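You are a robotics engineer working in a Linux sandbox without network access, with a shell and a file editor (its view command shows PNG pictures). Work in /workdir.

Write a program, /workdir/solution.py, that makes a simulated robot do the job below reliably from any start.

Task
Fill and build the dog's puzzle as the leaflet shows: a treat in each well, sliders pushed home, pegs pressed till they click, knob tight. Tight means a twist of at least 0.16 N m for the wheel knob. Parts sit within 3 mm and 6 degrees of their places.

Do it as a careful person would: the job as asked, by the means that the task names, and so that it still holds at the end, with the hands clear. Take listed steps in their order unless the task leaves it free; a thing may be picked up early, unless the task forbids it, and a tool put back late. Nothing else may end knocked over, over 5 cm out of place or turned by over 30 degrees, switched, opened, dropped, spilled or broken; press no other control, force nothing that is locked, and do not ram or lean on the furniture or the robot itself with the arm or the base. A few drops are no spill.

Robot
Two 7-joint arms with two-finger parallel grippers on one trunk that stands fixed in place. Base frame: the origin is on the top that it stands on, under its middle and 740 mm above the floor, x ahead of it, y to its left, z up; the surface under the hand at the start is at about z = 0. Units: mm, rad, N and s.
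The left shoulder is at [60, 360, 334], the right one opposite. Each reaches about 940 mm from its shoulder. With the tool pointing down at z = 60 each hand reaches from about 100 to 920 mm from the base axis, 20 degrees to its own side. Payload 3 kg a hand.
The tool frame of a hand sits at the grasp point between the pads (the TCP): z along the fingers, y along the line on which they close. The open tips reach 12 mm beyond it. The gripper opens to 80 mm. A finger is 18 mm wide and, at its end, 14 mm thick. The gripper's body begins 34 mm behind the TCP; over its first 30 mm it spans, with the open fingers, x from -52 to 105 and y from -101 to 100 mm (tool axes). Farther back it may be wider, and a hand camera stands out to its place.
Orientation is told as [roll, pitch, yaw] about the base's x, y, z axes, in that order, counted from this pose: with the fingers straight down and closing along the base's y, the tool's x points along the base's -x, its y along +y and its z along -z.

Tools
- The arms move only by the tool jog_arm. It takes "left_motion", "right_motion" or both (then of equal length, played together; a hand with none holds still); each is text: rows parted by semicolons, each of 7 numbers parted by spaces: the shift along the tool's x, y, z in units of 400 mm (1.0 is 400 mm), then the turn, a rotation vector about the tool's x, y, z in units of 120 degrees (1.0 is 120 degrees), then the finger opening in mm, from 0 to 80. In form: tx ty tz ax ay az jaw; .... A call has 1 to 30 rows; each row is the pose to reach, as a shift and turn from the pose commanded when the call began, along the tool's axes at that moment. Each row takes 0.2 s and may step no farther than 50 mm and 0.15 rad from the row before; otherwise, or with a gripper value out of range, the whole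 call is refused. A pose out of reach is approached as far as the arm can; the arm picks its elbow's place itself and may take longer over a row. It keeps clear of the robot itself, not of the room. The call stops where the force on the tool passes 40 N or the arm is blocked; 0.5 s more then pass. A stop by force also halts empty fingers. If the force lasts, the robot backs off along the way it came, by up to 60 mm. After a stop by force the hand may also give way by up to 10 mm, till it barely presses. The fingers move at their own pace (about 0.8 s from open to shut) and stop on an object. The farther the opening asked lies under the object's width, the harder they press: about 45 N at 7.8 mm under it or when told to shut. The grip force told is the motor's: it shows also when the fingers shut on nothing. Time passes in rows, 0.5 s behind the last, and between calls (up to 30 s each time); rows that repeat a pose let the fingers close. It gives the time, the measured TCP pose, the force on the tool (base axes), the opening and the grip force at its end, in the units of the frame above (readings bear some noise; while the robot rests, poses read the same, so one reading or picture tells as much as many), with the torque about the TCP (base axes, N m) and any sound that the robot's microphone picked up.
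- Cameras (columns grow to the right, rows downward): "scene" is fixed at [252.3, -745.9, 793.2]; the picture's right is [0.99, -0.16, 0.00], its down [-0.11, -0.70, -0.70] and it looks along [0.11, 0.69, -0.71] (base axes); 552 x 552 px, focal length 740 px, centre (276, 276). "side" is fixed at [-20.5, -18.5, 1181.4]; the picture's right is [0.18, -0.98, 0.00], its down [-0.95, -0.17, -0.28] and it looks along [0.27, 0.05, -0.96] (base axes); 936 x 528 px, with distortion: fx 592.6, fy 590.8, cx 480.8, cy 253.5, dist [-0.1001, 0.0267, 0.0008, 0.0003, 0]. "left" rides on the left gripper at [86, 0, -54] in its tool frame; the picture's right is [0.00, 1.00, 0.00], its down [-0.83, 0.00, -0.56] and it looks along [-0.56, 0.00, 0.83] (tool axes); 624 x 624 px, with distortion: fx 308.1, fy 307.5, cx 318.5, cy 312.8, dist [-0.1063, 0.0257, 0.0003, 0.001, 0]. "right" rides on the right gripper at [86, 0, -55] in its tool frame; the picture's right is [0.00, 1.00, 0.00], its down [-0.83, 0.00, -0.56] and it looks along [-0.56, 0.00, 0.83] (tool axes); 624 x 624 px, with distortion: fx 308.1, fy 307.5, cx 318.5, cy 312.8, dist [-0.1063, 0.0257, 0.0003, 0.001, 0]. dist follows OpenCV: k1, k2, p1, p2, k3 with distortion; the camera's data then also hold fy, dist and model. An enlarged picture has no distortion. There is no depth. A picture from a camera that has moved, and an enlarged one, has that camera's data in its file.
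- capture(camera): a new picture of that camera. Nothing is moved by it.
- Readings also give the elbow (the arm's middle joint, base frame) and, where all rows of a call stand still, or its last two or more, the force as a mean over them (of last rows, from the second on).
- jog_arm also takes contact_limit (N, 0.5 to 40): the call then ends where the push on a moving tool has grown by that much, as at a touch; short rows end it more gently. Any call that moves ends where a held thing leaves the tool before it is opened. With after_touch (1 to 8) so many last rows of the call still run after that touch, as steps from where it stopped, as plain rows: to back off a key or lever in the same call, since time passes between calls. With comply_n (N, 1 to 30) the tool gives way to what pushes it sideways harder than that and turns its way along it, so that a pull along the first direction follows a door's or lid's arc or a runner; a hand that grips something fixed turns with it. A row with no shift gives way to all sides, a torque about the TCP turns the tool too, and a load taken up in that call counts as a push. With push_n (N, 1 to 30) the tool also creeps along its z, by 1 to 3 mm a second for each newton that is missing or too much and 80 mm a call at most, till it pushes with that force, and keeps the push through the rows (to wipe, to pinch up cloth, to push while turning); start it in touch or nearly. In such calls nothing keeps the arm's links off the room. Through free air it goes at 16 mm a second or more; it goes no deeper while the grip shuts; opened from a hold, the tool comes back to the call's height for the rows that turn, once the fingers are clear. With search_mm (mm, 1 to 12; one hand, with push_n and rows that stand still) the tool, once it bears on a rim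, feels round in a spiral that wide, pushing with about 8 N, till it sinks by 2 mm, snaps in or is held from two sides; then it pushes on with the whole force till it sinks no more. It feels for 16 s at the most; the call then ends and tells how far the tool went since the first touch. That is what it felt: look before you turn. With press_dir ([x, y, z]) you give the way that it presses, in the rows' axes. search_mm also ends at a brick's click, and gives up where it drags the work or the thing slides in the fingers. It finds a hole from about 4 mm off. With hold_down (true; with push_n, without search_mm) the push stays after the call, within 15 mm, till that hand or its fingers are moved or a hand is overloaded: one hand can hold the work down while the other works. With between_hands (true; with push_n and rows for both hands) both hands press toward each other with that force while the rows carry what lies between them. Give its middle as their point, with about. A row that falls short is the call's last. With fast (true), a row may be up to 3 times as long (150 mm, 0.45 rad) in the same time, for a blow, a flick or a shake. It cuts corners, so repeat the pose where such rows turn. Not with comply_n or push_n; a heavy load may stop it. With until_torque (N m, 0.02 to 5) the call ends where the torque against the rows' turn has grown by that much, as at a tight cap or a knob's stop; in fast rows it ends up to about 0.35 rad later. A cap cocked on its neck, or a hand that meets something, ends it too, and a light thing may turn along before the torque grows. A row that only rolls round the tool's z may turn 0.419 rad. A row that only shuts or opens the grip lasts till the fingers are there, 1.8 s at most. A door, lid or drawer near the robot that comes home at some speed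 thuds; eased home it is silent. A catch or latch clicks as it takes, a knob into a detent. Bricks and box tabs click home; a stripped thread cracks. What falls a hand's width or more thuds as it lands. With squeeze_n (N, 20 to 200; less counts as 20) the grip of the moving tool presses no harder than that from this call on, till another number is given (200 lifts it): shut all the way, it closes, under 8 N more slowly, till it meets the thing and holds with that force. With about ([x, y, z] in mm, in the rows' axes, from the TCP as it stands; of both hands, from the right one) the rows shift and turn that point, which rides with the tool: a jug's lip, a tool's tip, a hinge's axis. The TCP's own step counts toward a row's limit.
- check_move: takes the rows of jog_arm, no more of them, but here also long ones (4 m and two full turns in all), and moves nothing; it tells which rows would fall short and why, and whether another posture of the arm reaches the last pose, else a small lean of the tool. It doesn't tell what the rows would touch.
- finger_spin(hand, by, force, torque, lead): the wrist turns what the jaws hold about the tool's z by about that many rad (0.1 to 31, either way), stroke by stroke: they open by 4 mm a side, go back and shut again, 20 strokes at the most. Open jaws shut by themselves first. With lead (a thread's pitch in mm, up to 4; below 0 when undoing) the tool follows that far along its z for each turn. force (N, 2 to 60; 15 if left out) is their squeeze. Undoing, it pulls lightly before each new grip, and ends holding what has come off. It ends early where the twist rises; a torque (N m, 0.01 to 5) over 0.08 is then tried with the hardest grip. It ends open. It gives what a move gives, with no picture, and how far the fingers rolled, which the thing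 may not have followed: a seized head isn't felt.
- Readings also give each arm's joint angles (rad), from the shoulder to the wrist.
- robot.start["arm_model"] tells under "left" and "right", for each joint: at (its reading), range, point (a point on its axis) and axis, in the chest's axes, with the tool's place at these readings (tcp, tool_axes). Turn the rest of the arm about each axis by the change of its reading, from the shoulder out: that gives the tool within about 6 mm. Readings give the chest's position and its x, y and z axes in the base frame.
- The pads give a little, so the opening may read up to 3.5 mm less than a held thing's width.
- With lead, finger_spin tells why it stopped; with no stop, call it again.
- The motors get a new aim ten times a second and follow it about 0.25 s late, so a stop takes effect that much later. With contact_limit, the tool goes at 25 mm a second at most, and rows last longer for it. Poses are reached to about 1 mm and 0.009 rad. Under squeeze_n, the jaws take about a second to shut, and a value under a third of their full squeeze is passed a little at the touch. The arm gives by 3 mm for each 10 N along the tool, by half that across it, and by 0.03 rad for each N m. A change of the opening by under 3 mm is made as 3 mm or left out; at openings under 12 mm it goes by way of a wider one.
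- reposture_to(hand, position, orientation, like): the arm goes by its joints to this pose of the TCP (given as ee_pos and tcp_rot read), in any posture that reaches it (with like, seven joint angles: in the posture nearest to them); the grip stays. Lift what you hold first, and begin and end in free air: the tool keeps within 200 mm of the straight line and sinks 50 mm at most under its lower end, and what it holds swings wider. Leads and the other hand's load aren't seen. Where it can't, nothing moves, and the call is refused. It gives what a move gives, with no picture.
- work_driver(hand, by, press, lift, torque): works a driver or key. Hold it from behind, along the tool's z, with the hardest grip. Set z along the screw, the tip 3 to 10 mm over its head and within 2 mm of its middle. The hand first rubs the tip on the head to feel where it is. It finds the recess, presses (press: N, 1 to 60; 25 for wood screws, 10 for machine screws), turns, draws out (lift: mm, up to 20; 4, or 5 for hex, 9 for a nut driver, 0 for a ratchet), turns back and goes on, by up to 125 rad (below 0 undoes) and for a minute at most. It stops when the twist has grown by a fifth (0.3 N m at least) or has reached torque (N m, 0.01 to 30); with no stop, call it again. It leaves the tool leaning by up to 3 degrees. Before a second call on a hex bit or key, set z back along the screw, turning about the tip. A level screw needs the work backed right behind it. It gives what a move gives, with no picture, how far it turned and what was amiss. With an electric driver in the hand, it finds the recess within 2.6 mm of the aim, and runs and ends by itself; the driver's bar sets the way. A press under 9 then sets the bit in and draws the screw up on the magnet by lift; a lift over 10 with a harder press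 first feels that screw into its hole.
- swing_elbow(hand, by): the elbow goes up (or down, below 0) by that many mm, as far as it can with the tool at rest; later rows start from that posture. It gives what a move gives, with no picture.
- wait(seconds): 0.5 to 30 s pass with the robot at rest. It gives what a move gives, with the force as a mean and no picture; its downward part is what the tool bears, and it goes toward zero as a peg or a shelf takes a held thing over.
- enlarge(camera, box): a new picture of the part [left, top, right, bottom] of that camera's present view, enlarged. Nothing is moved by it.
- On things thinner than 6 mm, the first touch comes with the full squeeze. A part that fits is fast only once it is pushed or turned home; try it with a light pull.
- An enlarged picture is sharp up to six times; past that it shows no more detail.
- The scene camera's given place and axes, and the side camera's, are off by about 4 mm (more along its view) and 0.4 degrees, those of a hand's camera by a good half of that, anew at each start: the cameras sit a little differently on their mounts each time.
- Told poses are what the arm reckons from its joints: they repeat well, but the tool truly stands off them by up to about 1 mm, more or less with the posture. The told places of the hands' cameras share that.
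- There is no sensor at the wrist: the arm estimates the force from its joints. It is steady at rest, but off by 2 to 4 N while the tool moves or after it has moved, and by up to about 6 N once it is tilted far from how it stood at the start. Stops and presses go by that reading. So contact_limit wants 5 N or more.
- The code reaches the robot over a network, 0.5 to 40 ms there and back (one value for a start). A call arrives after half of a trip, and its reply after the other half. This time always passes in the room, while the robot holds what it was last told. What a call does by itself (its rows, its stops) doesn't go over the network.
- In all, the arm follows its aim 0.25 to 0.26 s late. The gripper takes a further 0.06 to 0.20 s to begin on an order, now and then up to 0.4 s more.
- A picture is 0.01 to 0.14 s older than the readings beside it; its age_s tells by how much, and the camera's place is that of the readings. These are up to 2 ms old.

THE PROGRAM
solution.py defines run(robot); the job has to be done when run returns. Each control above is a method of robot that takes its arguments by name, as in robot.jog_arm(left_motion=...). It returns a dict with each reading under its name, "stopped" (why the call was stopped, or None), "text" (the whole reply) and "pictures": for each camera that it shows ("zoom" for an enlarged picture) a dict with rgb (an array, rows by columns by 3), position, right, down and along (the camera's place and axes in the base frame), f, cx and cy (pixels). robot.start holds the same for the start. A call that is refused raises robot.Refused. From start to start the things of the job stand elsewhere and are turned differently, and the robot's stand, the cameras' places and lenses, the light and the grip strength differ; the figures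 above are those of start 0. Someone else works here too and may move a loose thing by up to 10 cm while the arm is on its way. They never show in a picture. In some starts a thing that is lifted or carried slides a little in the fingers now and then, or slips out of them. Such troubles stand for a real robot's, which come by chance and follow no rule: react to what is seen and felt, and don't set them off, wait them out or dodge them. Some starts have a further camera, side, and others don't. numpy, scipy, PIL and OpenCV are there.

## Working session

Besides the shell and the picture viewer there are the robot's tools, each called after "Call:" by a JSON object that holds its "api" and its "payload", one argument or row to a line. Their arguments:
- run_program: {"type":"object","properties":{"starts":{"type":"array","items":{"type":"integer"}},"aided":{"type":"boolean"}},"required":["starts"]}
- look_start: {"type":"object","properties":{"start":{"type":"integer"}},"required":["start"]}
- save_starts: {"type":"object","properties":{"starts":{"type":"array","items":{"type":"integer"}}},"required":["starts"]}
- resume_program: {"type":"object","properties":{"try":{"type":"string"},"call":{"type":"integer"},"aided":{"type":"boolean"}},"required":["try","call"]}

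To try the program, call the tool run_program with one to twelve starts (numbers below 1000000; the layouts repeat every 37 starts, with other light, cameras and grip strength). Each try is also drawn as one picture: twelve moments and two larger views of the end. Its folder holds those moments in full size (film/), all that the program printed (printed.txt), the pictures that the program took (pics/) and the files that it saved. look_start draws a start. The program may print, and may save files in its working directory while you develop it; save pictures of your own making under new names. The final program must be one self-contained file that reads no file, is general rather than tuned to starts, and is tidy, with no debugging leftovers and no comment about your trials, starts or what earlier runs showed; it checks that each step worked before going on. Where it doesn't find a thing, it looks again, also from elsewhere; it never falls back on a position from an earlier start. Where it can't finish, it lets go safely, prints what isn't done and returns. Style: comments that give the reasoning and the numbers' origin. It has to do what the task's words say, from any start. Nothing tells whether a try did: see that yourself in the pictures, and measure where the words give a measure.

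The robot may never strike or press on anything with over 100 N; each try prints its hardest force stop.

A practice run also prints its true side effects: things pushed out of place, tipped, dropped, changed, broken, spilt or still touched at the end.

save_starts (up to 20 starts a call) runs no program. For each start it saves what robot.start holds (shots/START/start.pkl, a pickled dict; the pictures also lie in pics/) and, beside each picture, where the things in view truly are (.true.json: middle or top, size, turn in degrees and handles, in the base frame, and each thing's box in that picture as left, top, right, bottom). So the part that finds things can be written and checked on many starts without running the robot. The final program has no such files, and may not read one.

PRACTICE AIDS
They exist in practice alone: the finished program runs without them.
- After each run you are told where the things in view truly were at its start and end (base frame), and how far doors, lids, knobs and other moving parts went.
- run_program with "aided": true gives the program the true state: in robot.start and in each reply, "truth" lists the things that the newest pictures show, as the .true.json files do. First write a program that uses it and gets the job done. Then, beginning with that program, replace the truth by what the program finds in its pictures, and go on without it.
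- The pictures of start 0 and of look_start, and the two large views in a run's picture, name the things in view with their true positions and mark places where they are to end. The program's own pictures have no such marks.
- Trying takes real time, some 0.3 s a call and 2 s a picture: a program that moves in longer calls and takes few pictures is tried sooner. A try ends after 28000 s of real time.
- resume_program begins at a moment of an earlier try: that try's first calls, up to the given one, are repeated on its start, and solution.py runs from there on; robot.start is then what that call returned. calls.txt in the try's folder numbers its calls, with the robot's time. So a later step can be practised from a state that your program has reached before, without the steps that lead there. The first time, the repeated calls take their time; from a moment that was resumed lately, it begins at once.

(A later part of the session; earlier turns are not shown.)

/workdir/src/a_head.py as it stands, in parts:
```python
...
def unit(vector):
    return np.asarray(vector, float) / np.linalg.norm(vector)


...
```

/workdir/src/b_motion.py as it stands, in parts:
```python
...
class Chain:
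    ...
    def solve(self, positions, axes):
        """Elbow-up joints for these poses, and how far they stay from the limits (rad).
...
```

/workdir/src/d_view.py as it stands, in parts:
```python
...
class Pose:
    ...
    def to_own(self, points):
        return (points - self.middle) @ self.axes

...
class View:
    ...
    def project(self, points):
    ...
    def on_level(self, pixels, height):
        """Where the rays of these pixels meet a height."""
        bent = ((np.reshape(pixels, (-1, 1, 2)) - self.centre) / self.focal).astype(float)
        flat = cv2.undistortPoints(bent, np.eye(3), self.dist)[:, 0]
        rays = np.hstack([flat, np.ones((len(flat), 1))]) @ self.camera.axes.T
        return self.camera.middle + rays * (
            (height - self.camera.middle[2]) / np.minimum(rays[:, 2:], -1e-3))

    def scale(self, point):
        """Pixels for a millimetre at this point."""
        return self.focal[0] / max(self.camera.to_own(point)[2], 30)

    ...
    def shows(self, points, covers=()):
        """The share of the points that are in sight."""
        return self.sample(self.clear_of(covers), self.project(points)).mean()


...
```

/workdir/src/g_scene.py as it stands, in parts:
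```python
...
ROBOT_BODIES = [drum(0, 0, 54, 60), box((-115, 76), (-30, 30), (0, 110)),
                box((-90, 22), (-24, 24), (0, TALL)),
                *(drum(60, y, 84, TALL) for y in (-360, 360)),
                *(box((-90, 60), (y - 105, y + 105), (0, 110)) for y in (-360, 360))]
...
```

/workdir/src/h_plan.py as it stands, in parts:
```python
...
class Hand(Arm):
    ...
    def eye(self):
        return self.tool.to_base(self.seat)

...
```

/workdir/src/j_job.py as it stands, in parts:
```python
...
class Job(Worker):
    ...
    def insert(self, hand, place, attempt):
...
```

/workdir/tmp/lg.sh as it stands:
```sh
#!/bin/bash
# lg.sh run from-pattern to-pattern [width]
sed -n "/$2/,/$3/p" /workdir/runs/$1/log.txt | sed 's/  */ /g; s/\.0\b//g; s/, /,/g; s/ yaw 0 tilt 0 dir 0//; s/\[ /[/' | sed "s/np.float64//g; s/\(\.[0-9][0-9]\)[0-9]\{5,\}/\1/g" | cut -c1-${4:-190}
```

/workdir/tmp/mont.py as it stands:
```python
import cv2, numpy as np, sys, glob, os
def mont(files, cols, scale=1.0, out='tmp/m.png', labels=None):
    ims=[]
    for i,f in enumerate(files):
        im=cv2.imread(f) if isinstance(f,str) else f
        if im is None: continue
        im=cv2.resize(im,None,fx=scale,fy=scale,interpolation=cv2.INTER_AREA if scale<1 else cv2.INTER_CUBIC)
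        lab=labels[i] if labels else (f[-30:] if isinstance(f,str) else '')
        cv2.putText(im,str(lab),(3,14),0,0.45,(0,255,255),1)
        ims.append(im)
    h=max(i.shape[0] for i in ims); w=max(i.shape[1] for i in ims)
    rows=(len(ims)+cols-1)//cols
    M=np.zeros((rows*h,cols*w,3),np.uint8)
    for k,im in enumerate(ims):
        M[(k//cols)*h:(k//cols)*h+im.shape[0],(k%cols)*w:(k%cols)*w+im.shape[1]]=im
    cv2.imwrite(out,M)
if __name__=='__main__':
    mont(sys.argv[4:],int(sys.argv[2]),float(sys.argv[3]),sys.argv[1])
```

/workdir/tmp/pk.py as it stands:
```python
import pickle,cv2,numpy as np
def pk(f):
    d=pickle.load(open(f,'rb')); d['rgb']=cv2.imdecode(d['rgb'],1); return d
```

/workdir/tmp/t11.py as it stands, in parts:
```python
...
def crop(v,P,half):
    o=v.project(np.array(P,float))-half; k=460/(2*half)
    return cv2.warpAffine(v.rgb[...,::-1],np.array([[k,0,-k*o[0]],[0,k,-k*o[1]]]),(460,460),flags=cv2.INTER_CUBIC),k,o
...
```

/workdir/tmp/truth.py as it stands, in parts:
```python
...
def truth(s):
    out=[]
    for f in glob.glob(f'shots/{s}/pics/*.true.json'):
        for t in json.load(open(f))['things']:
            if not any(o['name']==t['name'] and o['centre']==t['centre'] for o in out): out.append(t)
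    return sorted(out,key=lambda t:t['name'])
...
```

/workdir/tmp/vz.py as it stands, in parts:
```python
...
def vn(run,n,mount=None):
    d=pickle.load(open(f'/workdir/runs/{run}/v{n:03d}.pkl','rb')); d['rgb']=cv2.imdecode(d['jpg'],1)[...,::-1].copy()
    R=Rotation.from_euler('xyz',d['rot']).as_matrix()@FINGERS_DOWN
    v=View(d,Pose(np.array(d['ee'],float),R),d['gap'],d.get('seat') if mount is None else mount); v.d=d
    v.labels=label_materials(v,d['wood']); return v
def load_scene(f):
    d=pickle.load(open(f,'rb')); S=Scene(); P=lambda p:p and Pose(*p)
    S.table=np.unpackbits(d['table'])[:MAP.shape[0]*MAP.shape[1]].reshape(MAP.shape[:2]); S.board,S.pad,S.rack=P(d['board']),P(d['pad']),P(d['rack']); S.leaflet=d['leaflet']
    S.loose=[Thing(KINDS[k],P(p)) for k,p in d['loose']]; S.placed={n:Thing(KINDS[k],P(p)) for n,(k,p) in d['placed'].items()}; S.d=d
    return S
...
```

View /workdir/shots/11/pics/000_scene.png

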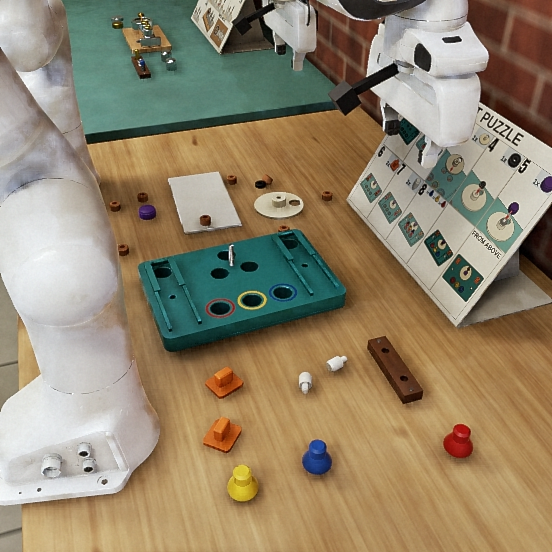

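```bash
cd /workdir/tmp; cat truth.py | head -30; cat p1.py | head -50; python3 - <<'E'
from truth import truth
import numpy as np
for s in range(37):
    T=truth(s); out=[]
    T=T.values() if isinstance(T,dict) else T
    for t in T:
        c=np.array(t['centre'][:2],float)
        d=min(np.hypot(*(c-[60,360])),np.hypot(*(c-[60,-360])))
        if d<235 or np.hypot(*c)<170: out.append(f"{t['name'][:11]}{c.astype(int).tolist()} d{d:.0f}"+(f" t{t['tilt']:.0f}" if t.get('tilt') else ''))
    print(s,'; '.join(out))
E
```

```text
import json,glob,pickle
def truth(s):
    out=[]
    for f in glob.glob(f'shots/{s}/pics/*.true.json'):
        for t in json.load(open(f))['things']:
            if not any(o['name']==t['name'] and o['centre']==t['centre'] for o in out): out.append(t)
    return sorted(out,key=lambda t:t['name'])
if __name__=='__main__':
    import collections
    names=collections.Counter()
    for s in range(37):
        T=truth(s)
        st=pickle.load(open(f'shots/{s}/start.pkl','rb'))
        b=[t for t in T if t['name']=='puzzle board'][0]
        for t in T: names[(t['name'],tuple(t['size']))]+=1
        odd=[(t['name'][-6:],t['centre'],t['tilt']) for t in T if (t['tilt']>2 or t['foot_top_z'][0]>1)]
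        print(s,b['centre'][:2],b['yaw'],len(T),st['left_ee_pos'],st['right_ee_pos'],odd)
    for k,v in names.items(): print(k,v)
from vz import *
class Rob:
    class Refused(Exception): pass
    def __init__(s,n): s.start=pickle.load(open(f'/workdir/shots/{n%37}/start.pkl','rb'))
def tl(p):
    y,l=yaw_and_lean(p.axes); return f"z{p.middle[2]:.0f} y{math.degrees(y):.0f} l{math.degrees(l):.0f}"
def dry(f,n,verbose=True):
    job=Job(Rob(n)); S=job.scene=load_scene(f); out=[]; T=0; run=f.split('/')[-2]; S.find_fixtures([vn(run,k) for k in (1,2,3)]); print(S.pad and S.pad.middle.round(),S.rack and S.rack.middle.round())
    for place in PLACES:
        t0=time.process_time(); goal=job.goal(place,0); things=[t for t in S.loose if t.kind is place.kind]; line=''
        if not things: out.append((place.name,'MISSING',0)); S.placed[place.name]=place.thing(place.home); continue
        plans=[job.planner(t).plan(t,goal,True) for t in things]
        thing=things[np.argmin([p.cost if p else math.inf for p in plans])]
        line=f"{thing.pose.middle.round()} t{math.degrees(thing.pose.tilt):.0f}"
        for _ in range(4):
            pl=job.planner(thing).plan(thing,goal) or job.planner(thing).rescue(thing)
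            if not pl: line+=' NOPLAN'; break
            if not pl.square: line+=f" PULL w{pl.grip.width:.0f}"
            c,g,stop=pl.cost,pl.grip,pl.stop; P=job.planner(thing); load=Thing(thing.kind,thing.pose.seen_from(g.tool))
            put=min(P.puts(g.hand,load,g.width,stop or goal),key=lambda s:s.cost)
            line+=f" [{c:.1f} {g.hand.name[0]} {tl(g.tool)} c{g.cost:.1f} > {tl(put.tool)} c{put.cost:.1f}{' STOP '+str(stop.foot[:2].round())+(' lying' if stop.tilt else '') if stop else ''}]"
            if not stop: break
            ax=put.tool.axes@load.pose.axes; S.loose.remove(thing)
            thing=Thing(thing.kind,thing.kind.resting(stop.foot,ax if stop.tilt or not pl.square else turn_z(heading(ax[:,0]) if thing.kind.period else 0),0)); S.loose.append(thing)
        S.loose.remove(thing); S.placed[place.name]=place.thing(place.entry)
        if place.kind.name in('slider','peg'):
            class Stop(Exception): pass
            def rw(choose,look,jaw):
                w=choose(); raise Stop(w and f"{w.hand.name[0]} {tl(w.tool)} c{w.cost:.1f}" or 'NOWAY')
            job.home_in=rw
            try: job.push_home(place,place.thing(place.entry).pose) if place.kind.name=='slider' else job.press_home(place)
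            except Stop as e: line+=' then '+str(e)
        S.placed[place.name]=place.thing(place.home); dt=time.process_time()-t0; T+=dt
        out.append((place.name,line,dt))
    return out,T
if __name__=='__main__':
    for run in sys.argv[2:]:
        out,T=dry(f'/workdir/runs/{run}/scene.pkl',int(run.split('start')[1]))
        print('==',run,f'{T:.0f}s',sum(l.count('STOP') for _,l,_ in out),'stops')
        for n,l,dt in out:
            if sys.argv[1]=='v' or 'NO' in l or 'MISS' in l or (sys.argv[1]=='s' and ('STOP' in l or 'PULL' in l)): print(n,l,f'{dt:.1f}s')
0 
1 
2 
3 
4 
5 
6 
7 
8 
9 
10 
11 
12 
13 
14 
15 
16 
17 
18 
19 
20 
21 
22 
23 
24 
25 
26 
27 
28 
29 
30 
31 
32 
33 
34 
35 
36 
```

View /workdir/shots/12/pics/000_scene.png

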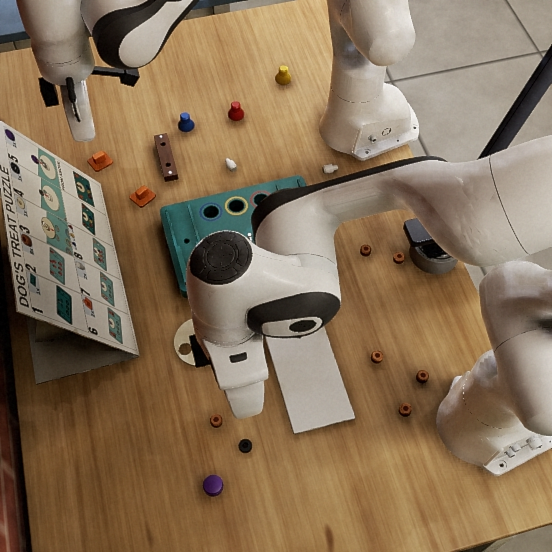

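```bash
cd /workdir; python3 - <<'E'
import sys; sys.path.insert(0,'tmp')
from truth import truth
import numpy as np
for s in range(37):
    T=truth(s); out=[]
    for t in T:
        c=np.array(t['centre'][:2],float)
        d=min(np.hypot(*(c-[60,360])),np.hypot(*(c-[60,-360])))
        if d<215 or np.hypot(*c)<170: out.append(f"{t['name'][-8:]}{c.astype(int).tolist()} d{d:.0f}"+(f" t{t['tilt']:.0f}" if t.get('tilt') else ''))
    print(s,len(T),'; '.join(out))
print([t for t in truth(0) if 'knob' in t['name']])
E
```

```text
0 16 og treat[138, 262] d125; og treat[184, 343] d125
1 16 e slider[151, -170] d211; og treat[212, 256] d184; og treat[98, 88] d275; og treat[115, 215] d155
2 16 e slider[205, -342] d146; og treat[85, -117] d244
3 16 e slider[199, -210] d205; low cone[185, -307] d136
4 16 e slider[153, -249] d145; og treat[191, 295] d146
5 16 red cone[174, -509] d188
6 16 og treat[219, 375] d160; low cone[79, -205] d156
7 16 e slider[219, -255] d191; og treat[164, 14] d361; og treat[197, 335] d139
8 16 e slider[223, -267] d188; og treat[128, 168] d204
9 16 e slider[172, -220] d179
10 16 lue cone[238, -417] d187; red cone[154, -179] d204; og treat[174, 330] d118
11 16 e slider[207, -414] d157; e slider[233, -324] d177; og treat[140, 57] d313; og treat[146, 220] d164; og treat[206, 238] d190; low cone[210, -502] d207
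12 16 og treat[190, 191] d213; og treat[175, 302] d129; og treat[75, -4] d356; og treat[134, -38] d330; og treat[122, 250] d126; low cone[167, -543] d212
13 16 og treat[142, -53] d318 t34; og treat[186, 240] d174; l collar[155, -69] d306
14 16 e slider[241, -465] d209; e slider[163, -246] d154
15 16 e slider[128, -168] d204; og treat[139, 171] d205; og treat[114, 214] d156
16 16 e slider[251, -321] d195; og treat[193, 197] d210; og treat[129, 164] d208
17 16 og treat[202, 368] d142; og treat[179, 300] d133
18 16 red cone[138, -162] d213; og treat[212, 404] d158
19 16 og treat[100, 476] d123
20 16 og treat[87, 215] d147
21 16 e slider[120, -11] d354; og treat[201, 487] d190; og treat[171, 288] d132
22 16 red cone[199, -304] d150; og treat[148, 502] d167; og treat[199, 359] d139
23 16 lue cone[270, -391] d212; e slider[216, -301] d167; og treat[97, 253] d113; og treat[48, 228] d133; og treat[246, 420] d195; og treat[241, 314] d187; low cone[146, -519] d181
24 16 og treat[236, 282] d193
25 16 lue cone[179, -237] d171; red cone[264, -392] d206
26 16 og treat[220, 265] d186; l collar[228, 380] d169
27 16 red cone[234, -367] d174; og treat[224, 251] d197; og treat[145, 481] d148; og treat[223, 472] d198
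28 16 lue cone[221, -450] d184; l collar[122, 211] d161
29 16 og treat[252, 374] d193 t29; low cone[139, -162] d213
30 16 og treat[273, 361] d213; og treat[116, 203] d167; l collar[97, 85] d277; low cone[246, -365] d186
31 16 
32 16 lue cone[258, -427] d209; red cone[187, -321] d133; og treat[239, 455] d203
33 16 e slider[205, -477] d186; e slider[132, -224] d154; og treat[114, 63] d302; og treat[267, 305] d214; og treat[75, 223] d138
34 16 e slider[113, -182] d186; og treat[176, 190] d206; og treat[205, 321] d150
35 16 red cone[84, -39] d322; og treat[184, 442] d149; og treat[141, 501] d163
36 16 e slider[224, -299] d175; og treat[172, 203] d193; og treat[245, 311] d191 t90; og treat[212, 407] d159; og treat[207, 274] d170
[]
```

```bash
cd /workdir; cat runs/028_start12/printed.txt | tail -16 | cut -c1-200;  grep -n -E "====|missing" runs/028_start12/log.txt | head -14;  tmp/lg.sh 028_start12 '==== treat 8 attempt 0' '==== treat 8 attempt 2' 260 | grep -v -E 'board \[|load v' | head -40
```

```text
treat 8: no treat is to be seen
treat 8: no hand gets a close view
treat 8: no hand gets a close view
treat 8: no hand gets a close view
treat 8: no hand gets a close view
treat 8: no hand gets a close view
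treat 8: no hand gets a close view
treat 8: no hand gets a close view
treat 8: no hand gets a close view
treat 8: no hand gets a close view
treat 8: no hand gets a close view
treat 8: no hand gets a close view
Not done: treat 8, wheel, collar, knob, first slider, second slider, first peg, second peg, red cone, yellow cone, blue cone
 t 291.3
25:[  32.7] missing {'treat': 1}
26:[  32.7] ==== treat 1 attempt 0 call 37
39:[  51.5] ==== treat 2 attempt 0 call 52
52:[  66.7] ==== treat 3 attempt 0 call 67
65:[  81.7] ==== treat 4 attempt 0 call 82
78:[  98.3] ==== treat 5 attempt 0 call 97
91:[ 119.7] ==== treat 6 attempt 0 call 113
105:[ 140.5] ==== treat 7 attempt 0 call 130
118:[ 156.9] ==== treat 8 attempt 0 call 145
122:[ 204.2] ==== treat 8 attempt 1 call 184
130:[ 246.0] ==== treat 8 attempt 2 call 220
133:[ 246.0] ==== treat 8 attempt 3 call 220
136:[ 246.0] ==== treat 8 attempt 4 call 220
139:[ 246.0] ==== treat 8 attempt 5 call 220
[156.9] ==== treat 8 attempt 0 call 145
[156.9] search treat True
treat 8: no treat is to be seen
[204.2] ==== treat 8 attempt 1 call 184
[204.2] search treat True
[223.9] locate v91 treat [756,104.9,7.5] -> None 0.5s
[223.9] locate v92 treat [714,104.9,7.5] -> None 0.5s
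[242.1] locate v100 treat [81,-9,7.5] -> [76,-5.7,7.5] 0.88 0.8 [([75,-4,8],-90,0)] 0.6s
[242.1] plan treat [76,-5.7,7.5] -> None 0.0s
treat 8: no hand gets a close view
[246] ==== treat 8 attempt 2 call 220
```

```bash
cd /workdir; cat > tmp/m1.py <<'E'
from vz import *
ims=[]
run='028_start12'
S=load_scene(f'/workdir/runs/{run}/scene.pkl')
for n in range(1,104):
    try: v=vn(run,n)
    except Exception: continue
    if v.free.shape[0]!=624 or v.d['f']>320: continue
    uv=v.project(np.array([75,-4,15.]))
    if (uv>0).all() and (uv<624).all() and v.camera.to_own(np.array([75,-4,15.]))[2]>0: print(n,v.d['hand'],v.camera.middle.round(),uv.round(), v.shows(np.array([[75,-4,15.]])))
E
cd tmp; python3 m1.py; cat ../src/d_view.py | sed -n 1,130p
```

```text
1 left [486. 372. 504.] [79.  4.] 1.0
2 right [ 487. -368.  508.] [555.   5.] 1.0
3 right [360.  -1. 442.] [316.   8.] 1.0
21 right [ 487. -367.  508.] [555.   3.] 0.0
24 left [486. 372. 503.] [78.  5.] 1.0
43 left [ 51. -60. 131.] [441. 225.] 1.0
55 left [ 303. -190.  207.] [373.  64.] 1.0
57 left [ 302. -193.  205.] [372.  63.] 1.0
60 left [ 354. -195.  205.] [525.  81.] 1.0
62 left [ 353. -195.  206.] [527.  78.] 1.0
63 left [ 353. -195.  206.] [527.  78.] 1.0
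66 left [489. 371. 504.] [78.  7.] 1.0
67 left [359.   3. 438.] [315.   1.] 0.0
69 right [ 487. -368.  507.] [557.   6.] 1.0
70 right [361.   1. 444.] [315.   8.] 1.0
74 right [377. -59. 398.] [357. 143.] 1.0
77 left [372.  62. 396.] [269. 145.] 1.0
78 left [487. 372. 502.] [81.  8.] 1.0
79 left [360.   3. 438.] [314.   4.] 1.0
80 right [ 484. -370.  508.] [555.   8.] 1.0
81 right [358.   1. 441.] [318.   7.] 1.0
82 right [358.   1. 441.] [317.   6.] 1.0
85 right [ 487. -370.  508.] [554.   5.] 1.0
86 right [358.  -0. 442.] [317.   6.] 1.0
88 left [487. 373. 504.] [76.  5.] 1.0
89 left [359.   2. 439.] [316.   6.] 1.0
95 left [372.  62. 395.] [274. 143.] 1.0
98 right [375. -59. 401.] [358. 148.] 1.0
99 right [ 488. -371.  507.] [553.   5.] 1.0
101 left [461. 373. 503.] [78. 23.] 1.0
102 right [ 460. -372.  509.] [552.  26.] 1.0
103 right [334.   2. 440.] [317.  25.] 1.0
# ---------------------------------------------------------------------------------------------
# Pictures, and fitting a shape's edges to them
# ---------------------------------------------------------------------------------------------

def box(xs, ys, zs):
    return np.array([[x, y, z] for x in xs for y in ys for z in zs], float)


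def finger_blocks(gap):
    """Corner points of the fingers' parts in the tool frame, for an opening."""
    blocks = []
    for side in (-1, 1):
        for block in (box((-9, 9), (0.5, 14), (-9, 11.5)),
                      np.vstack([box((-9, 9), (6, 16), (-9,)), box((-11, 11), (12, 28), (-36,))])):
            blocks.append((block + [0, gap / 2, 0]) * [1, side, 1])
    return blocks


@dataclass
class Pose:
    """Where a shape's own frame lies."""
    middle: np.ndarray
    axes: np.ndarray

    def to_base(self, points):
        return self.middle + np.asarray(points, float) @ self.axes.T

    def to_own(self, points):
        return (points - self.middle) @ self.axes

    def moved(self, twist):
        return Pose(self.middle + twist[:3], turn(twist[3:]) @ self.axes)

    def seen_from(self, other):
        return Pose(other.to_own(self.middle), other.axes.T @ self.axes)

    def carried_by(self, other):
        return Pose(other.to_base(self.middle), other.axes @ self.axes)

    @property
    def tilt(self):
        return math.acos(np.clip(self.axes[2, 2], -1, 1))

    @property
    def yaw(self):
        return heading(self.axes[:, 0])


class View:
    """A hand camera's picture, with the hand's pose and, once it is known, the camera's seat."""

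    def __init__(self, picture, tool, gap, seat=None):
        self.rgb, self.tool, self.gap = picture["rgb"], tool, gap
        self.focal = np.array([picture["f"], picture.get("fy") or picture["f"]], float)
        self.centre = np.array([picture["cx"], picture["cy"]], float)
        self.dist = np.zeros(5) if picture.get("dist") is None else np.array(picture["dist"])
        self.camera = Pose(np.array(picture["position"]) if seat is None else tool.to_base(seat),
                           np.array([picture[key] for key in ("right", "down", "along")]).T)
        # Logarithms make an edge count alike in light and shade; the 12 damps the grain in the
        # dark. Red against green counts double, as it parts the treats from the wood.
        red, green, blue = np.log(self.rgb.astype(np.float32) + 12).transpose(2, 0, 1)
        tones = np.dstack([(red + 2 * green + blue) / 4, 2 * (red - green), blue - green])
        self.tones = cv2.GaussianBlur(tones, (0, 0), 0.8)
        self.free = self.beside_the_hand()
        self.labels = None  # each pixel's material, once the wood's tone is known

    def project(self, points):
        own = self.camera.to_own(np.asarray(points, float))
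        x, y = np.moveaxis(own[..., :2] / np.maximum(own[..., 2:], 1), -1, 0)
        k1, k2, p1, p2, k3 = self.dist
        r2 = np.minimum(x * x + y * y, 3.0)  # the lens model holds up to the picture's corners
        gain = 1 + r2 * (k1 + r2 * (k2 + r2 * k3))
        bent = np.stack([x * gain + 2 * p1 * x * y + p2 * (r2 + 2 * x * x),
                         y * gain + p1 * (r2 + 2 * y * y) + 2 * p2 * x * y], -1)
        return self.centre + self.focal * bent

    def on_level(self, pixels, height):
        """Where the rays of these pixels meet a height."""
        bent = ((np.reshape(pixels, (-1, 1, 2)) - self.centre) / self.focal).astype(float)
        flat = cv2.undistortPoints(bent, np.eye(3), self.dist)[:, 0]
        rays = np.hstack([flat, np.ones((len(flat), 1))]) @ self.camera.axes.T
        return self.camera.middle + rays * (
            (height - self.camera.middle[2]) / np.minimum(rays[:, 2:], -1e-3))

    def scale(self, point):
        """Pixels for a millimetre at this point."""
        return self.focal[0] / max(self.camera.to_own(point)[2], 30)

    def cover(self, mask, points, value=1):
        """Paints the outline of a convex body into a mask."""
        pixels = np.clip(self.project(points), -5000, 5000).astype(np.float32)
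        cv2.fillConvexPoly(mask, np.round(cv2.convexHull(pixels) * 8).astype(np.int32), value,
                           shift=3)

    def beside_the_hand(self):
        mask = np.ones(self.rgb.shape[:2], np.uint8)
        for block in finger_blocks(self.gap):
            self.cover(mask, self.tool.to_base(block), 0)
        mask[max(0, int(self.project(self.tool.to_base([22, 40, -34]))[1])):] = 0  # the palm
        size = 2 * round(1.5 * self.scale(self.tool.middle)) + 1
        return cv2.erode(mask, np.ones((size, size), np.uint8), borderValue=1)

    def sample(self, image, pixels):
        """Image values at pixels (any array that ends in 2); 0 outside the picture."""
        grid = np.ascontiguousarray(pixels, np.float32).reshape(-1, pixels.shape[-2], 2)
        values = cv2.remap(image, grid, None, cv2.INTER_LINEAR)
        return values.reshape(pixels.shape[:-1] + image.shape[2:])

    def clear_of(self, covers):
        """A mask of the pixels that neither the hand nor one of these convex bodies hides."""
        free = self.free.copy()
        free[:4], free[-4:], free[:, :4], free[:, -4:] = 0, 0, 0, 0
        for body in covers:
            self.cover(free, body, 0)
        return free

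    def shows(self, points, covers=()):
        """The share of the points that are in sight."""
        return self.sample(self.clear_of(covers), self.project(points)).mean()


class Probes:
    """Lines across a shape's predicted edges in one view, with the edge strength along them."""

    COUNT = 41

    def __init__(self, view, shape, pose, reach, covers=(), above=-20.0):
        own, tangents = shape.edges(pose.to_own(view.camera.middle))
        points = pose.to_base(own)
        pixels = view.project(points)
```

```bash
cd /workdir; cat > tmp/m1.py <<'E'
from vz import *
run='028_start12'
S=load_scene(f'/workdir/runs/{run}/scene.pkl')
a=vn(run,43); b=vn(run,98); c=vn(run,55)
def dr(v,k=1,crop=None):
    im=v.rgb[...,::-1].copy()
    im=cv2.resize(im,None,fx=k,fy=k,interpolation=cv2.INTER_CUBIC)
    for bd in ROBOT_BODIES:
        if (v.camera.to_own(bd)[:,2]>10).all():
            cv2.polylines(im,[cv2.convexHull((v.project(bd)*k).astype(np.int32))],True,(0,255,0),1)
    if crop: im=im[crop[1]:crop[1]+700,crop[0]:crop[0]+700]
    return cv2.resize(im,(700,700))
cv2.imwrite('/workdir/tmp/m1.png',np.hstack([dr(a,1.2),dr(b,2.5,(550,0))]))
E
cd tmp; python3 m1.py
```

```text
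(no output)
```

View /workdir/tmp/m1.png

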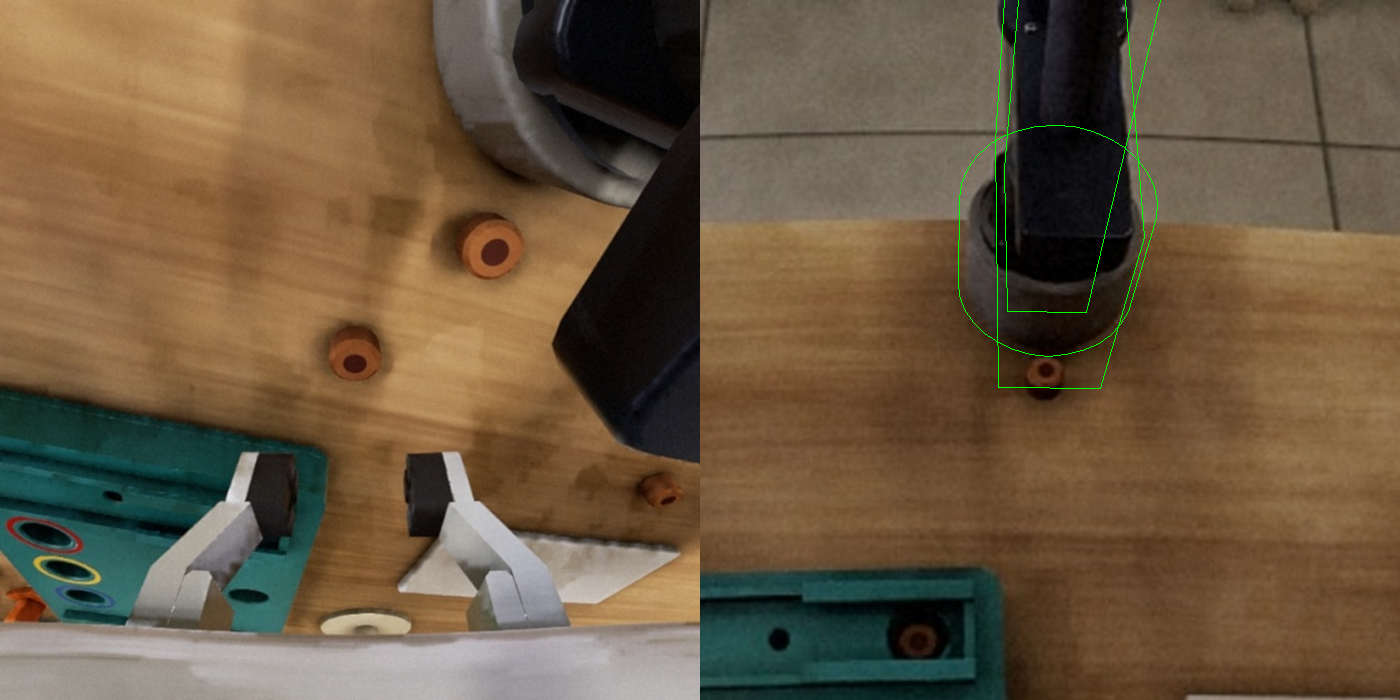

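```bash
cd /workdir; cat > tmp/m1.py <<'E'
from vz import *
run='028_start12'
ims=[]
for n in (43,55,95,98,74,62):
    v=vn(run,n); c=v.project(np.array([50,0,80.])); w=int(110*v.scale(np.array([50,0,80.]))); 
    if n==43: c=np.array([470,260]); w=200
    x0,y0=(c-w).astype(int); k=500/(2*w)
    im=cv2.warpAffine(v.rgb[...,::-1],np.array([[k,0,-k*x0],[0,k,-k*y0]]),(500,500),flags=cv2.INTER_CUBIC)
    im=(255*(im/255.)**0.5).astype(np.uint8)
    print(n,x0,y0,k,v.camera.middle.round()); ims.append(im)
cv2.imwrite('/workdir/tmp/m1.png',np.vstack([np.hstack(ims[:3]),np.hstack(ims[3:])]))
E
cd tmp; python3 m1.py
```

```text
43 270 60 1.25 [ 51. -60. 131.]
55 209 -206 1.5337423312883436 [ 303. -190.  207.]
95 176 -2 2.6595744680851063 [372.  62. 395.]
98 275 5 2.717391304347826 [375. -59. 401.]
74 272 -1 2.6881720430107525 [377. -59. 398.]
62 420 -207 1.4970059880239521 [ 353. -195.  206.]
```

View /workdir/tmp/m1.png

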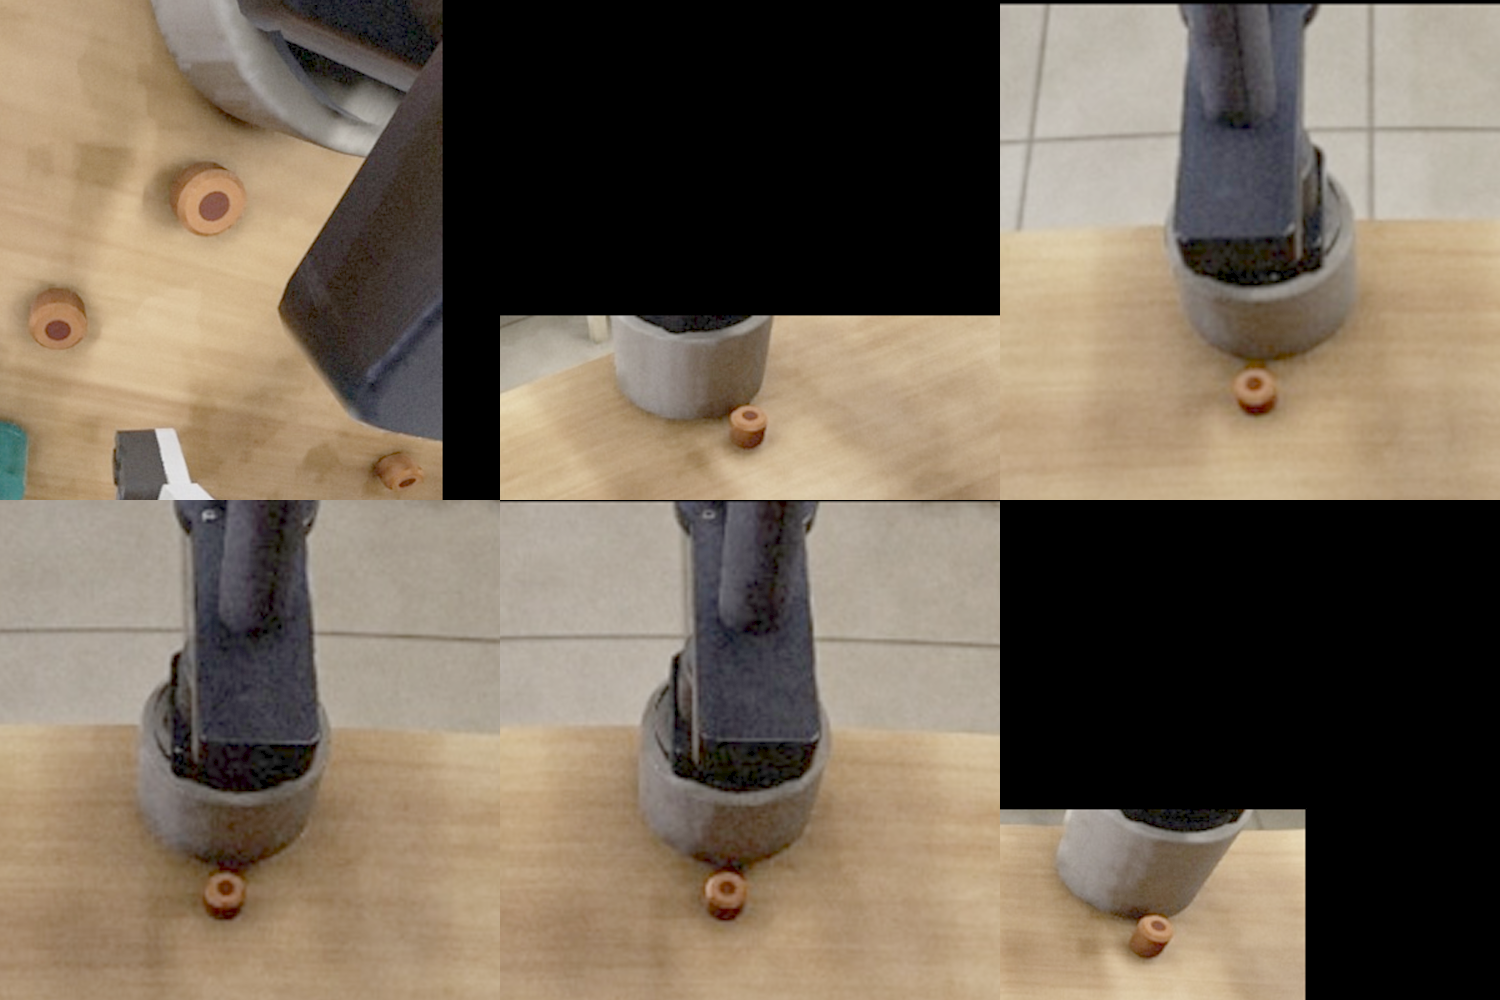

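```bash
cd /workdir; cat > tmp/m2.py <<'E'
from vz import *
run='028_start12'
P={43:(270,60,1.25,0,0),95:(176,-2,2.6596,1000,0),98:(275,5,2.7174,0,500)}
def ray(n,u,v_):
    x0,y0,k,ox,oy=P[n]; v=vn(run,n); p=v.on_level(np.array([[(u-ox)/k+x0,(v_-oy)/k+y0]]),0)[0]
    return v.camera.middle,unit(p-v.camera.middle)
def tri(*obs):
    A=0;b=0; R=[ray(*o) for o in obs]
    for c,d in R: M=np.eye(3)-np.outer(d,d); A=A+M; b=b+M@c
    x=np.linalg.solve(A,b); return x.round(1),[round(np.linalg.norm(np.cross(x-c,d)),1) for c,d in R]
print(tri((95,1177,238),(98,203,741)))
print(tri((95,1294,236),(98,318,741)))
print(tri((95,1177,238),(98,203,741),(43,355,420)))
print(tri((98,195,765),(43,280,312)))
for u,w in((280,312),(355,420),(440,40)):
    c,d=ray(43,u,w); print((c+d*(-24-c[1])/d[1]).round(1))
E
cd tmp; python3 m2.py
```

```text
(array([ 76.1, -25.2, 111.1]), [np.float64(0.6), np.float64(0.6)])
(array([ 73.3,  23.8, 108.7]), [np.float64(0.1), np.float64(0.1)])
(array([ 71.7, -25.4, 107.3]), [np.float64(1.1), np.float64(1.1), np.float64(0.8)])
(array([ 69.5, -26.5,  91.2]), [np.float64(0.4), np.float64(0.4)])
[ 70.5 -24.   88.8]
[ 71.6 -24.  106.8]
[ 37.9 -24.   86.4]
```

```bash
cd /workdir; sed -n '474,545p' runs/028_start11/log.txt | sed 's/  */ /g; s/\(\.[0-9][0-9]\)[0-9]\{5,\}/\1/g' | cut -c1-250 | grep -v "^.* plan " | head -64
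```

```text
[ 536.7] locate v122 slider [205.9, -413.3, 13.2] -> [207.9, -413.8, 13.2] yaw 137.4 tilt 0 dir 0 0.7 0.97 [([207.0, -414.0, 14.0], 138.0, 0)] 0.5s
second slider: no hand can take the slider where it lies
[ 539.2] ==== second slider attempt 7 call 300
[ 540.5] call swing_elbow left {'by': 86.12} left hand out of reach, approached as far as the arm can: row 1 at [205.4, -413.2, 158.8] F [0.2, -1.9, -0.4] q3 1.48
[ 540.5] check left 24 left hand would fall short: row 22, 23, 24 (row 22: the arm would meet the other arm; short by 28.0 mm and 0.035 rad; no clear posture reaches the last pose from here; it does with the tool turned by [-0.384, 0.349, 0.0] rad ab
[ 540.5] check left 24 left hand would fall short: row 22, 23, 24 (row 22: the arm would meet the other arm; short by 44.0 mm and 0.052 rad; no clear posture reaches the last pose from here; it does with the tool turned by [-0.384, 0.349, 0.0] rad ab
[ 540.5] check left 30 left hand would fall short: row 28, 29, 30 (row 28: the arm would meet the other arm; short by 27.0 mm and 0.035 rad; no clear posture reaches the last pose from here; it does with the tool turned by [-0.384, 0.349, 0.0] rad ab
[ 541.7] untwist left [0.7, 1.4, 1.4, 0.9, -0.8, 1.4, 1.8]
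[ 543.3] call reposture_to left {'position': [413.78, -296.84, 50.84], 'orientation': [0.18, 0.30, 0.57]} at [414.3, -295.9, 50.1] F [0.1, -2.0, 0.8] q3 0.98
[ 544.3] call reposture_to left {'position': [592.42, -89.44, -54.94], 'orientation': [0.32, -0.01, 0.82]} stopped (left hand): the force on the tool passed its limit at 62 N (the readings are from after the stop); the commanded pose is now the measu
[ 545.3] call reposture_to left {'position': [702.92, 184.76, -104.91], 'orientation': [0.44, -0.32, 1.03]} stopped (left hand): the force on the tool passed its limit at 64 N (the readings are from after the stop); the commanded pose is now the meas
[ 546.3] call reposture_to left {'position': [722.16, 485.20, -93.21], 'orientation': [0.58, -0.64, 1.20]} stopped (left hand): the force on the tool passed its limit at 40 N (the readings are from after the stop); the commanded pose is now the measu
[ 547.5] call reposture_to left {'position': [472.39, -243.19, 27.23], 'orientation': [0.12, 0.37, 0.36]} at [472.0, -243.1, 26.8] F [-0.2, -0.3, 0.6] q3 0.89
[ 548.7] call reposture_to left {'position': [453.71, -255.55, 37.10], 'orientation': [-0.07, 0.50, 0.01]} at [453.7, -255.6, 37.6] F [1.6, -1.2, 0.6] q3 0.82
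[ 549.9] call reposture_to left {'position': [437.11, -268.39, 49.62], 'orientation': [-0.35, 0.54, -0.36]} at [437.4, -268.2, 49.3] F [0.5, 0.2, 0.0] q3 0.86
[ 551.1] call reposture_to left {'position': [422.91, -281.46, 64.54], 'orientation': [-0.64, 0.44, -0.71]} at [423.6, -281.4, 64.1] F [1.0, -0.4, 0.0] q3 0.83
[ 552.3] call reposture_to left {'position': [411.37, -294.51, 81.56], 'orientation': [-0.86, 0.24, -0.97]} at [411.2, -294.6, 81.7] F [0.7, 0.2, -0.7] q3 0.85
[ 552.3] untwisted [0.5, 1.4, 0.9, 1.0, 0.0, 1.3, -0.0]
[ 552.3] check left 28 left hand would fall short: row 26, 27, 28 (row 26: the arm would meet the other arm; short by 55.0 mm and 0.07 rad; no clear posture reaches the last pose from here; it does with the tool turned by [-0.384, 0.349, 0.0] rad abo
[ 552.3] approach left [207.9, -413.8, 22.5] yaw 137 lean -0 hover 82.5 cost 3.64 REFUSED q [0.5, 1.4, 0.9, 1.0, 0.0, 1.3, -0.0]
[ 552.3] check left 15 left hand would fall short: row 15 (row 15: the arm would meet the robot's body; short by 101.0 mm and 0.0 rad; no clear posture reaches the last pose from here; it does with the tool turned by [-0.192, 0.175, 0.0] rad about th
[ 552.3] check left 16 left hand would fall short: row 16 (row 16: the arm would meet the robot's body; short by 101.0 mm and 0.0 rad; no clear posture reaches the last pose from here; it does with the tool turned by [-0.192, 0.175, 0.0] rad about th
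[ 552.3] check left 18 left hand would fall short: row 15, 18 (row 15: the arm would meet the other arm; short by 21.0 mm and 0.122 rad; no clear posture reaches the last pose from here; it does with the tool turned by [-0.192, 0.175, 0.0] rad about 
[ 554.4] untwist left [0.4, 1.2, 0.9, 1.0, 0.1, 1.4, 0.1]
[ 555.6] call reposture_to left {'position': [369.72, -293.94, 305.25], 'orientation': [-0.71, 0.13, -1.04]} at [370.5, -293.4, 305.3] F [1.0, -2.5, 0.5] q3 0.9
[ 556.7] call reposture_to left {'position': [316.28, -277.59, 386.84], 'orientation': [-0.53, 0.04, -1.11]} at [316.7, -276.8, 386.5] F [-0.3, -1.5, 0.4] q3 0.91
[ 557.9] call reposture_to left {'position': [260.07, -249.31, 443.61], 'orientation': [-0.33, -0.01, -1.17]} at [259.6, -249.2, 443.6] F [1.1, -0.5, 0.1] q3 0.89
[ 559.1] call reposture_to left {'position': [489.28, -124.02, 403.51], 'orientation': [-0.24, 0.03, -0.74]} at [490.6, -123.1, 402.9] F [0.8, -1.7, -0.1] q3 0.58
[ 561.1] call reposture_to left {'position': [649.31, 87.57, 376.96], 'orientation': [-0.15, 0.06, -0.32]} at [649.3, 87.2, 376.7] F [2.2, -1.1, 1.6] q3 0.3
[ 563.0] call reposture_to left {'position': [709.67, 347.88, 367.05], 'orientation': [-0.05, 0.07, 0.10]} at [709.4, 347.3, 367.6] F [2.6, -1.2, -0.4] q3 0.01
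[ 564.6] call reposture_to left {'position': [725.30, 357.66, 372.60], 'orientation': [-0.00, -0.00, -0.00]} at [725.4, 357.4, 372.4] F [-0.8, -0.7, 0.5] q3 0.01
[ 564.6] untwisted [-0.0, 0.3, 0.0, 1.5, 0.0, 1.3, 0.0]
[ 564.6] check left 12 left hand would fall short: row 12 (row 12: the arm would meet the robot's body; short by 105.0 mm and 0.0 rad; no clear posture reaches the last pose from here; it does with the tool turned by [-0.384, 0.349, 0.0] rad about th
[ 564.6] check left 13 left hand would fall short: row 13 (row 13: the arm would meet the robot's body; short by 105.0 mm and 0.0 rad; no clear posture reaches the last pose from here; it does with the tool turned by [-0.384, 0.349, 0.0] rad about th
[ 564.6] check left 12 left hand would fall short: row 11, 12 (row 11: the arm would meet the other arm; short by 40.0 mm and 0.087 rad; no clear posture reaches the last pose from here; it does with the tool turned by [-0.384, 0.349, 0.0] rad about 
[ 564.6] check left 14 left hand would fall short: row 11, 14 (row 11: the arm would meet the other arm; short by 28.0 mm and 0.035 rad; no clear posture reaches the last pose from here; it does with the tool turned by [-0.384, 0.349, 0.0] rad about 
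[ 564.6] check left 12 left hand would fall short: row 11, 12 (row 11: the arm would meet the other arm; short by 44.0 mm and 0.105 rad; no clear posture reaches the last pose from here; it does with the tool turned by [-0.384, 0.349, 0.0] rad about 
[ 564.6] check left 15 left hand would fall short: row 14, 15 (row 14: the arm would meet the other arm; short by 35.0 mm and 0.052 rad; no clear posture reaches the last pose from here; it does with the tool turned by [-0.384, 0.349, 0.0] rad about 
[ 564.6] approach left [211.0, -410.4, 25.1] yaw 47 lean 50 hover 135.0 cost 3.28 REFUSED q [-0.0, 0.3, 0.0, 1.5, 0.0, 1.3, 0.0]
[ 564.6] check left 13 left hand would fall short: row 10, 11, 12, 13 (row 10: the arm would meet the other arm; short by 24.0 mm and 0.07 rad; no clear posture reaches the last pose from here; it does with the tool turned by [-0.367, 0.367, 0.0] rad
[ 564.6] check left 13 left hand would fall short: row 10, 11, 12, 13 (row 10: the arm would meet the other arm; short by 12.0 mm and 0.035 rad; no clear posture reaches the last pose from here; it does with the tool turned by [-0.367, 0.367, 0.0] ra
[ 564.6] check left 14 left hand would fall short: row 12, 13, 14 (row 12: the arm would meet the other arm; short by 30.0 mm and 0.035 rad; no clear posture reaches the last pose from here; it does with the tool turned by [-0.367, 0.367, 0.0] rad ab
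[ 564.6] check left 14 left hand would fall short: row 11, 12, 13, 14 (row 11: the arm would meet the other arm; short by 58.0 mm and 0.175 rad; no clear posture reaches the last pose from here; it does with the tool turned by [-0.367, 0.367, 0.0] ra
[ 564.6] check left 14 left hand would fall short: row 12, 13, 14 (row 12: the arm would meet the other arm; short by 45.0 mm and 0.052 rad; no clear posture reaches the last pose from here; it does with the tool turned by [-0.367, 0.367, 0.0] rad ab
[ 564.6] check left 16 left hand would fall short: row 14, 15, 16 (row 14: the arm would meet the other arm; short by 48.0 mm and 0.052 rad; no clear posture reaches the last pose from here; it does with the tool turned by [-0.367, 0.367, 0.0] rad ab
[ 564.6] approach left [207.9, -413.8, 15.0] yaw 180 lean -0 hover 75.0 cost 2.16 REFUSED q [-0.0, 0.3, 0.0, 1.5, 0.0, 1.3, 0.0]
[ 564.6] check left 13 left hand would fall short: row 11 (row 11: the arm would meet the other arm; short by 12.0 mm and 0.017 rad; another posture of the arm reaches the last pose)
[ 564.6] check left 13 left hand would fall short: row 11, 12, 13 (row 11: the arm would meet the other arm; short by 12.0 mm and 0.017 rad; another posture of the arm reaches the last pose)
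[ 564.6] check left 13 left hand would fall short: row 12 (row 12: the arm would meet the other arm; short by 10.0 mm and 0.017 rad; another posture of the arm reaches the last pose)
[ 564.6] check left 14 left hand would fall short: row 11, 12, 13, 14 (row 11: the arm would meet the other arm; short by 15.0 mm and 0.017 rad; another posture of the arm reaches the last pose)
[ 571.2] approach left [207.9, -413.8, 43.4] yaw 30 lean 34 hover 103.39 cost 2.51 ok q [0.6, 1.4, 1.1, 1.2, -0.7, 0.9, 2.0]
[ 571.2] locate v124 slider [207.9, -413.8, 13.2] -> [206.0, -413.7, 13.2] yaw 137.4 tilt 0 dir 0 0.74 0.97 [([207.0, -414.0, 14.0], 138.0, 0)] 0.5s
second slider: no hand can take the slider where it lies
[ 573.4] call jog_arm left {} left hand out of reach, approached as far as the arm can: row 1 (row 1: the arm would meet the other arm; short by 10.0 mm and 0.0 rad) at [204.7, -410.3, 120.3] F [0.3, -1.1, -1.2] q3 1.36
[ 574.2] call swing_elbow left {'by': 117.29} left hand out of reach, approached as far as the arm can: row 1 at [204.2, -410.5, 120.4] F [-0.1, -0.1, -0.8] q3 1.36
[ 574.2] check left 19 left hand would fall short: row 1 (row 1: the arm would meet the other arm; short by 80.0 mm and 0.0 rad; another posture of the arm reaches the last pose)
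[ 579.3] ==== second slider attempt 8 call 325
[ 580.5] call swing_elbow left {'by': 131.45} left hand out of reach, approached as far as the arm can: row 1 at [317.6, 689.3, 350.0] F [1.4, -0.8, 1.8] q3 2.14
[ 580.5] check left 19 left hand would fall short: row 17, 18, 19 (row 17: the arm would meet the other arm; short by 10.0 mm and 0.017 rad; no clear posture reaches the last pose from here; it does with the tool turned by [-0.384, 0.349, 0.0] rad ab
[ 580.5] check left 20 left hand would fall short: row 18, 19, 20 (row 18: the arm would meet the other arm; short by 34.0 mm and 0.035 rad; no clear posture reaches the last pose from here; it does with the tool turned by [-0.384, 0.349, 0.0] rad ab
[ 580.5] check left 23 left hand would fall short: row 21, 22, 23 (row 21: the arm would meet the other arm; short by 25.0 mm and 0.035 rad; no clear posture reaches the last pose from here; it does with the tool turned by [-0.384, 0.349, 0.0] rad ab
[ 580.5] untwist left [-2.8, 0.9, 2.1, 2.4, -0.7, 1.4, 0.6]
[ 582.7] call reposture_to left {'position': [323.75, 783.60, 446.12], 'orientation': [0.05, -0.17, 1.07]} at [323.8, 783.5, 446.4] F [1.9, -0.5, 0.8] q3 2.12
[ 583.9] call reposture_to left {'position': [326.43, 846.59, 560.85], 'orientation': [0.08, -0.37, 1.20]} at [326.3, 846.1, 560.7] F [0.7, -0.5, -0.7] q3 2.11
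```

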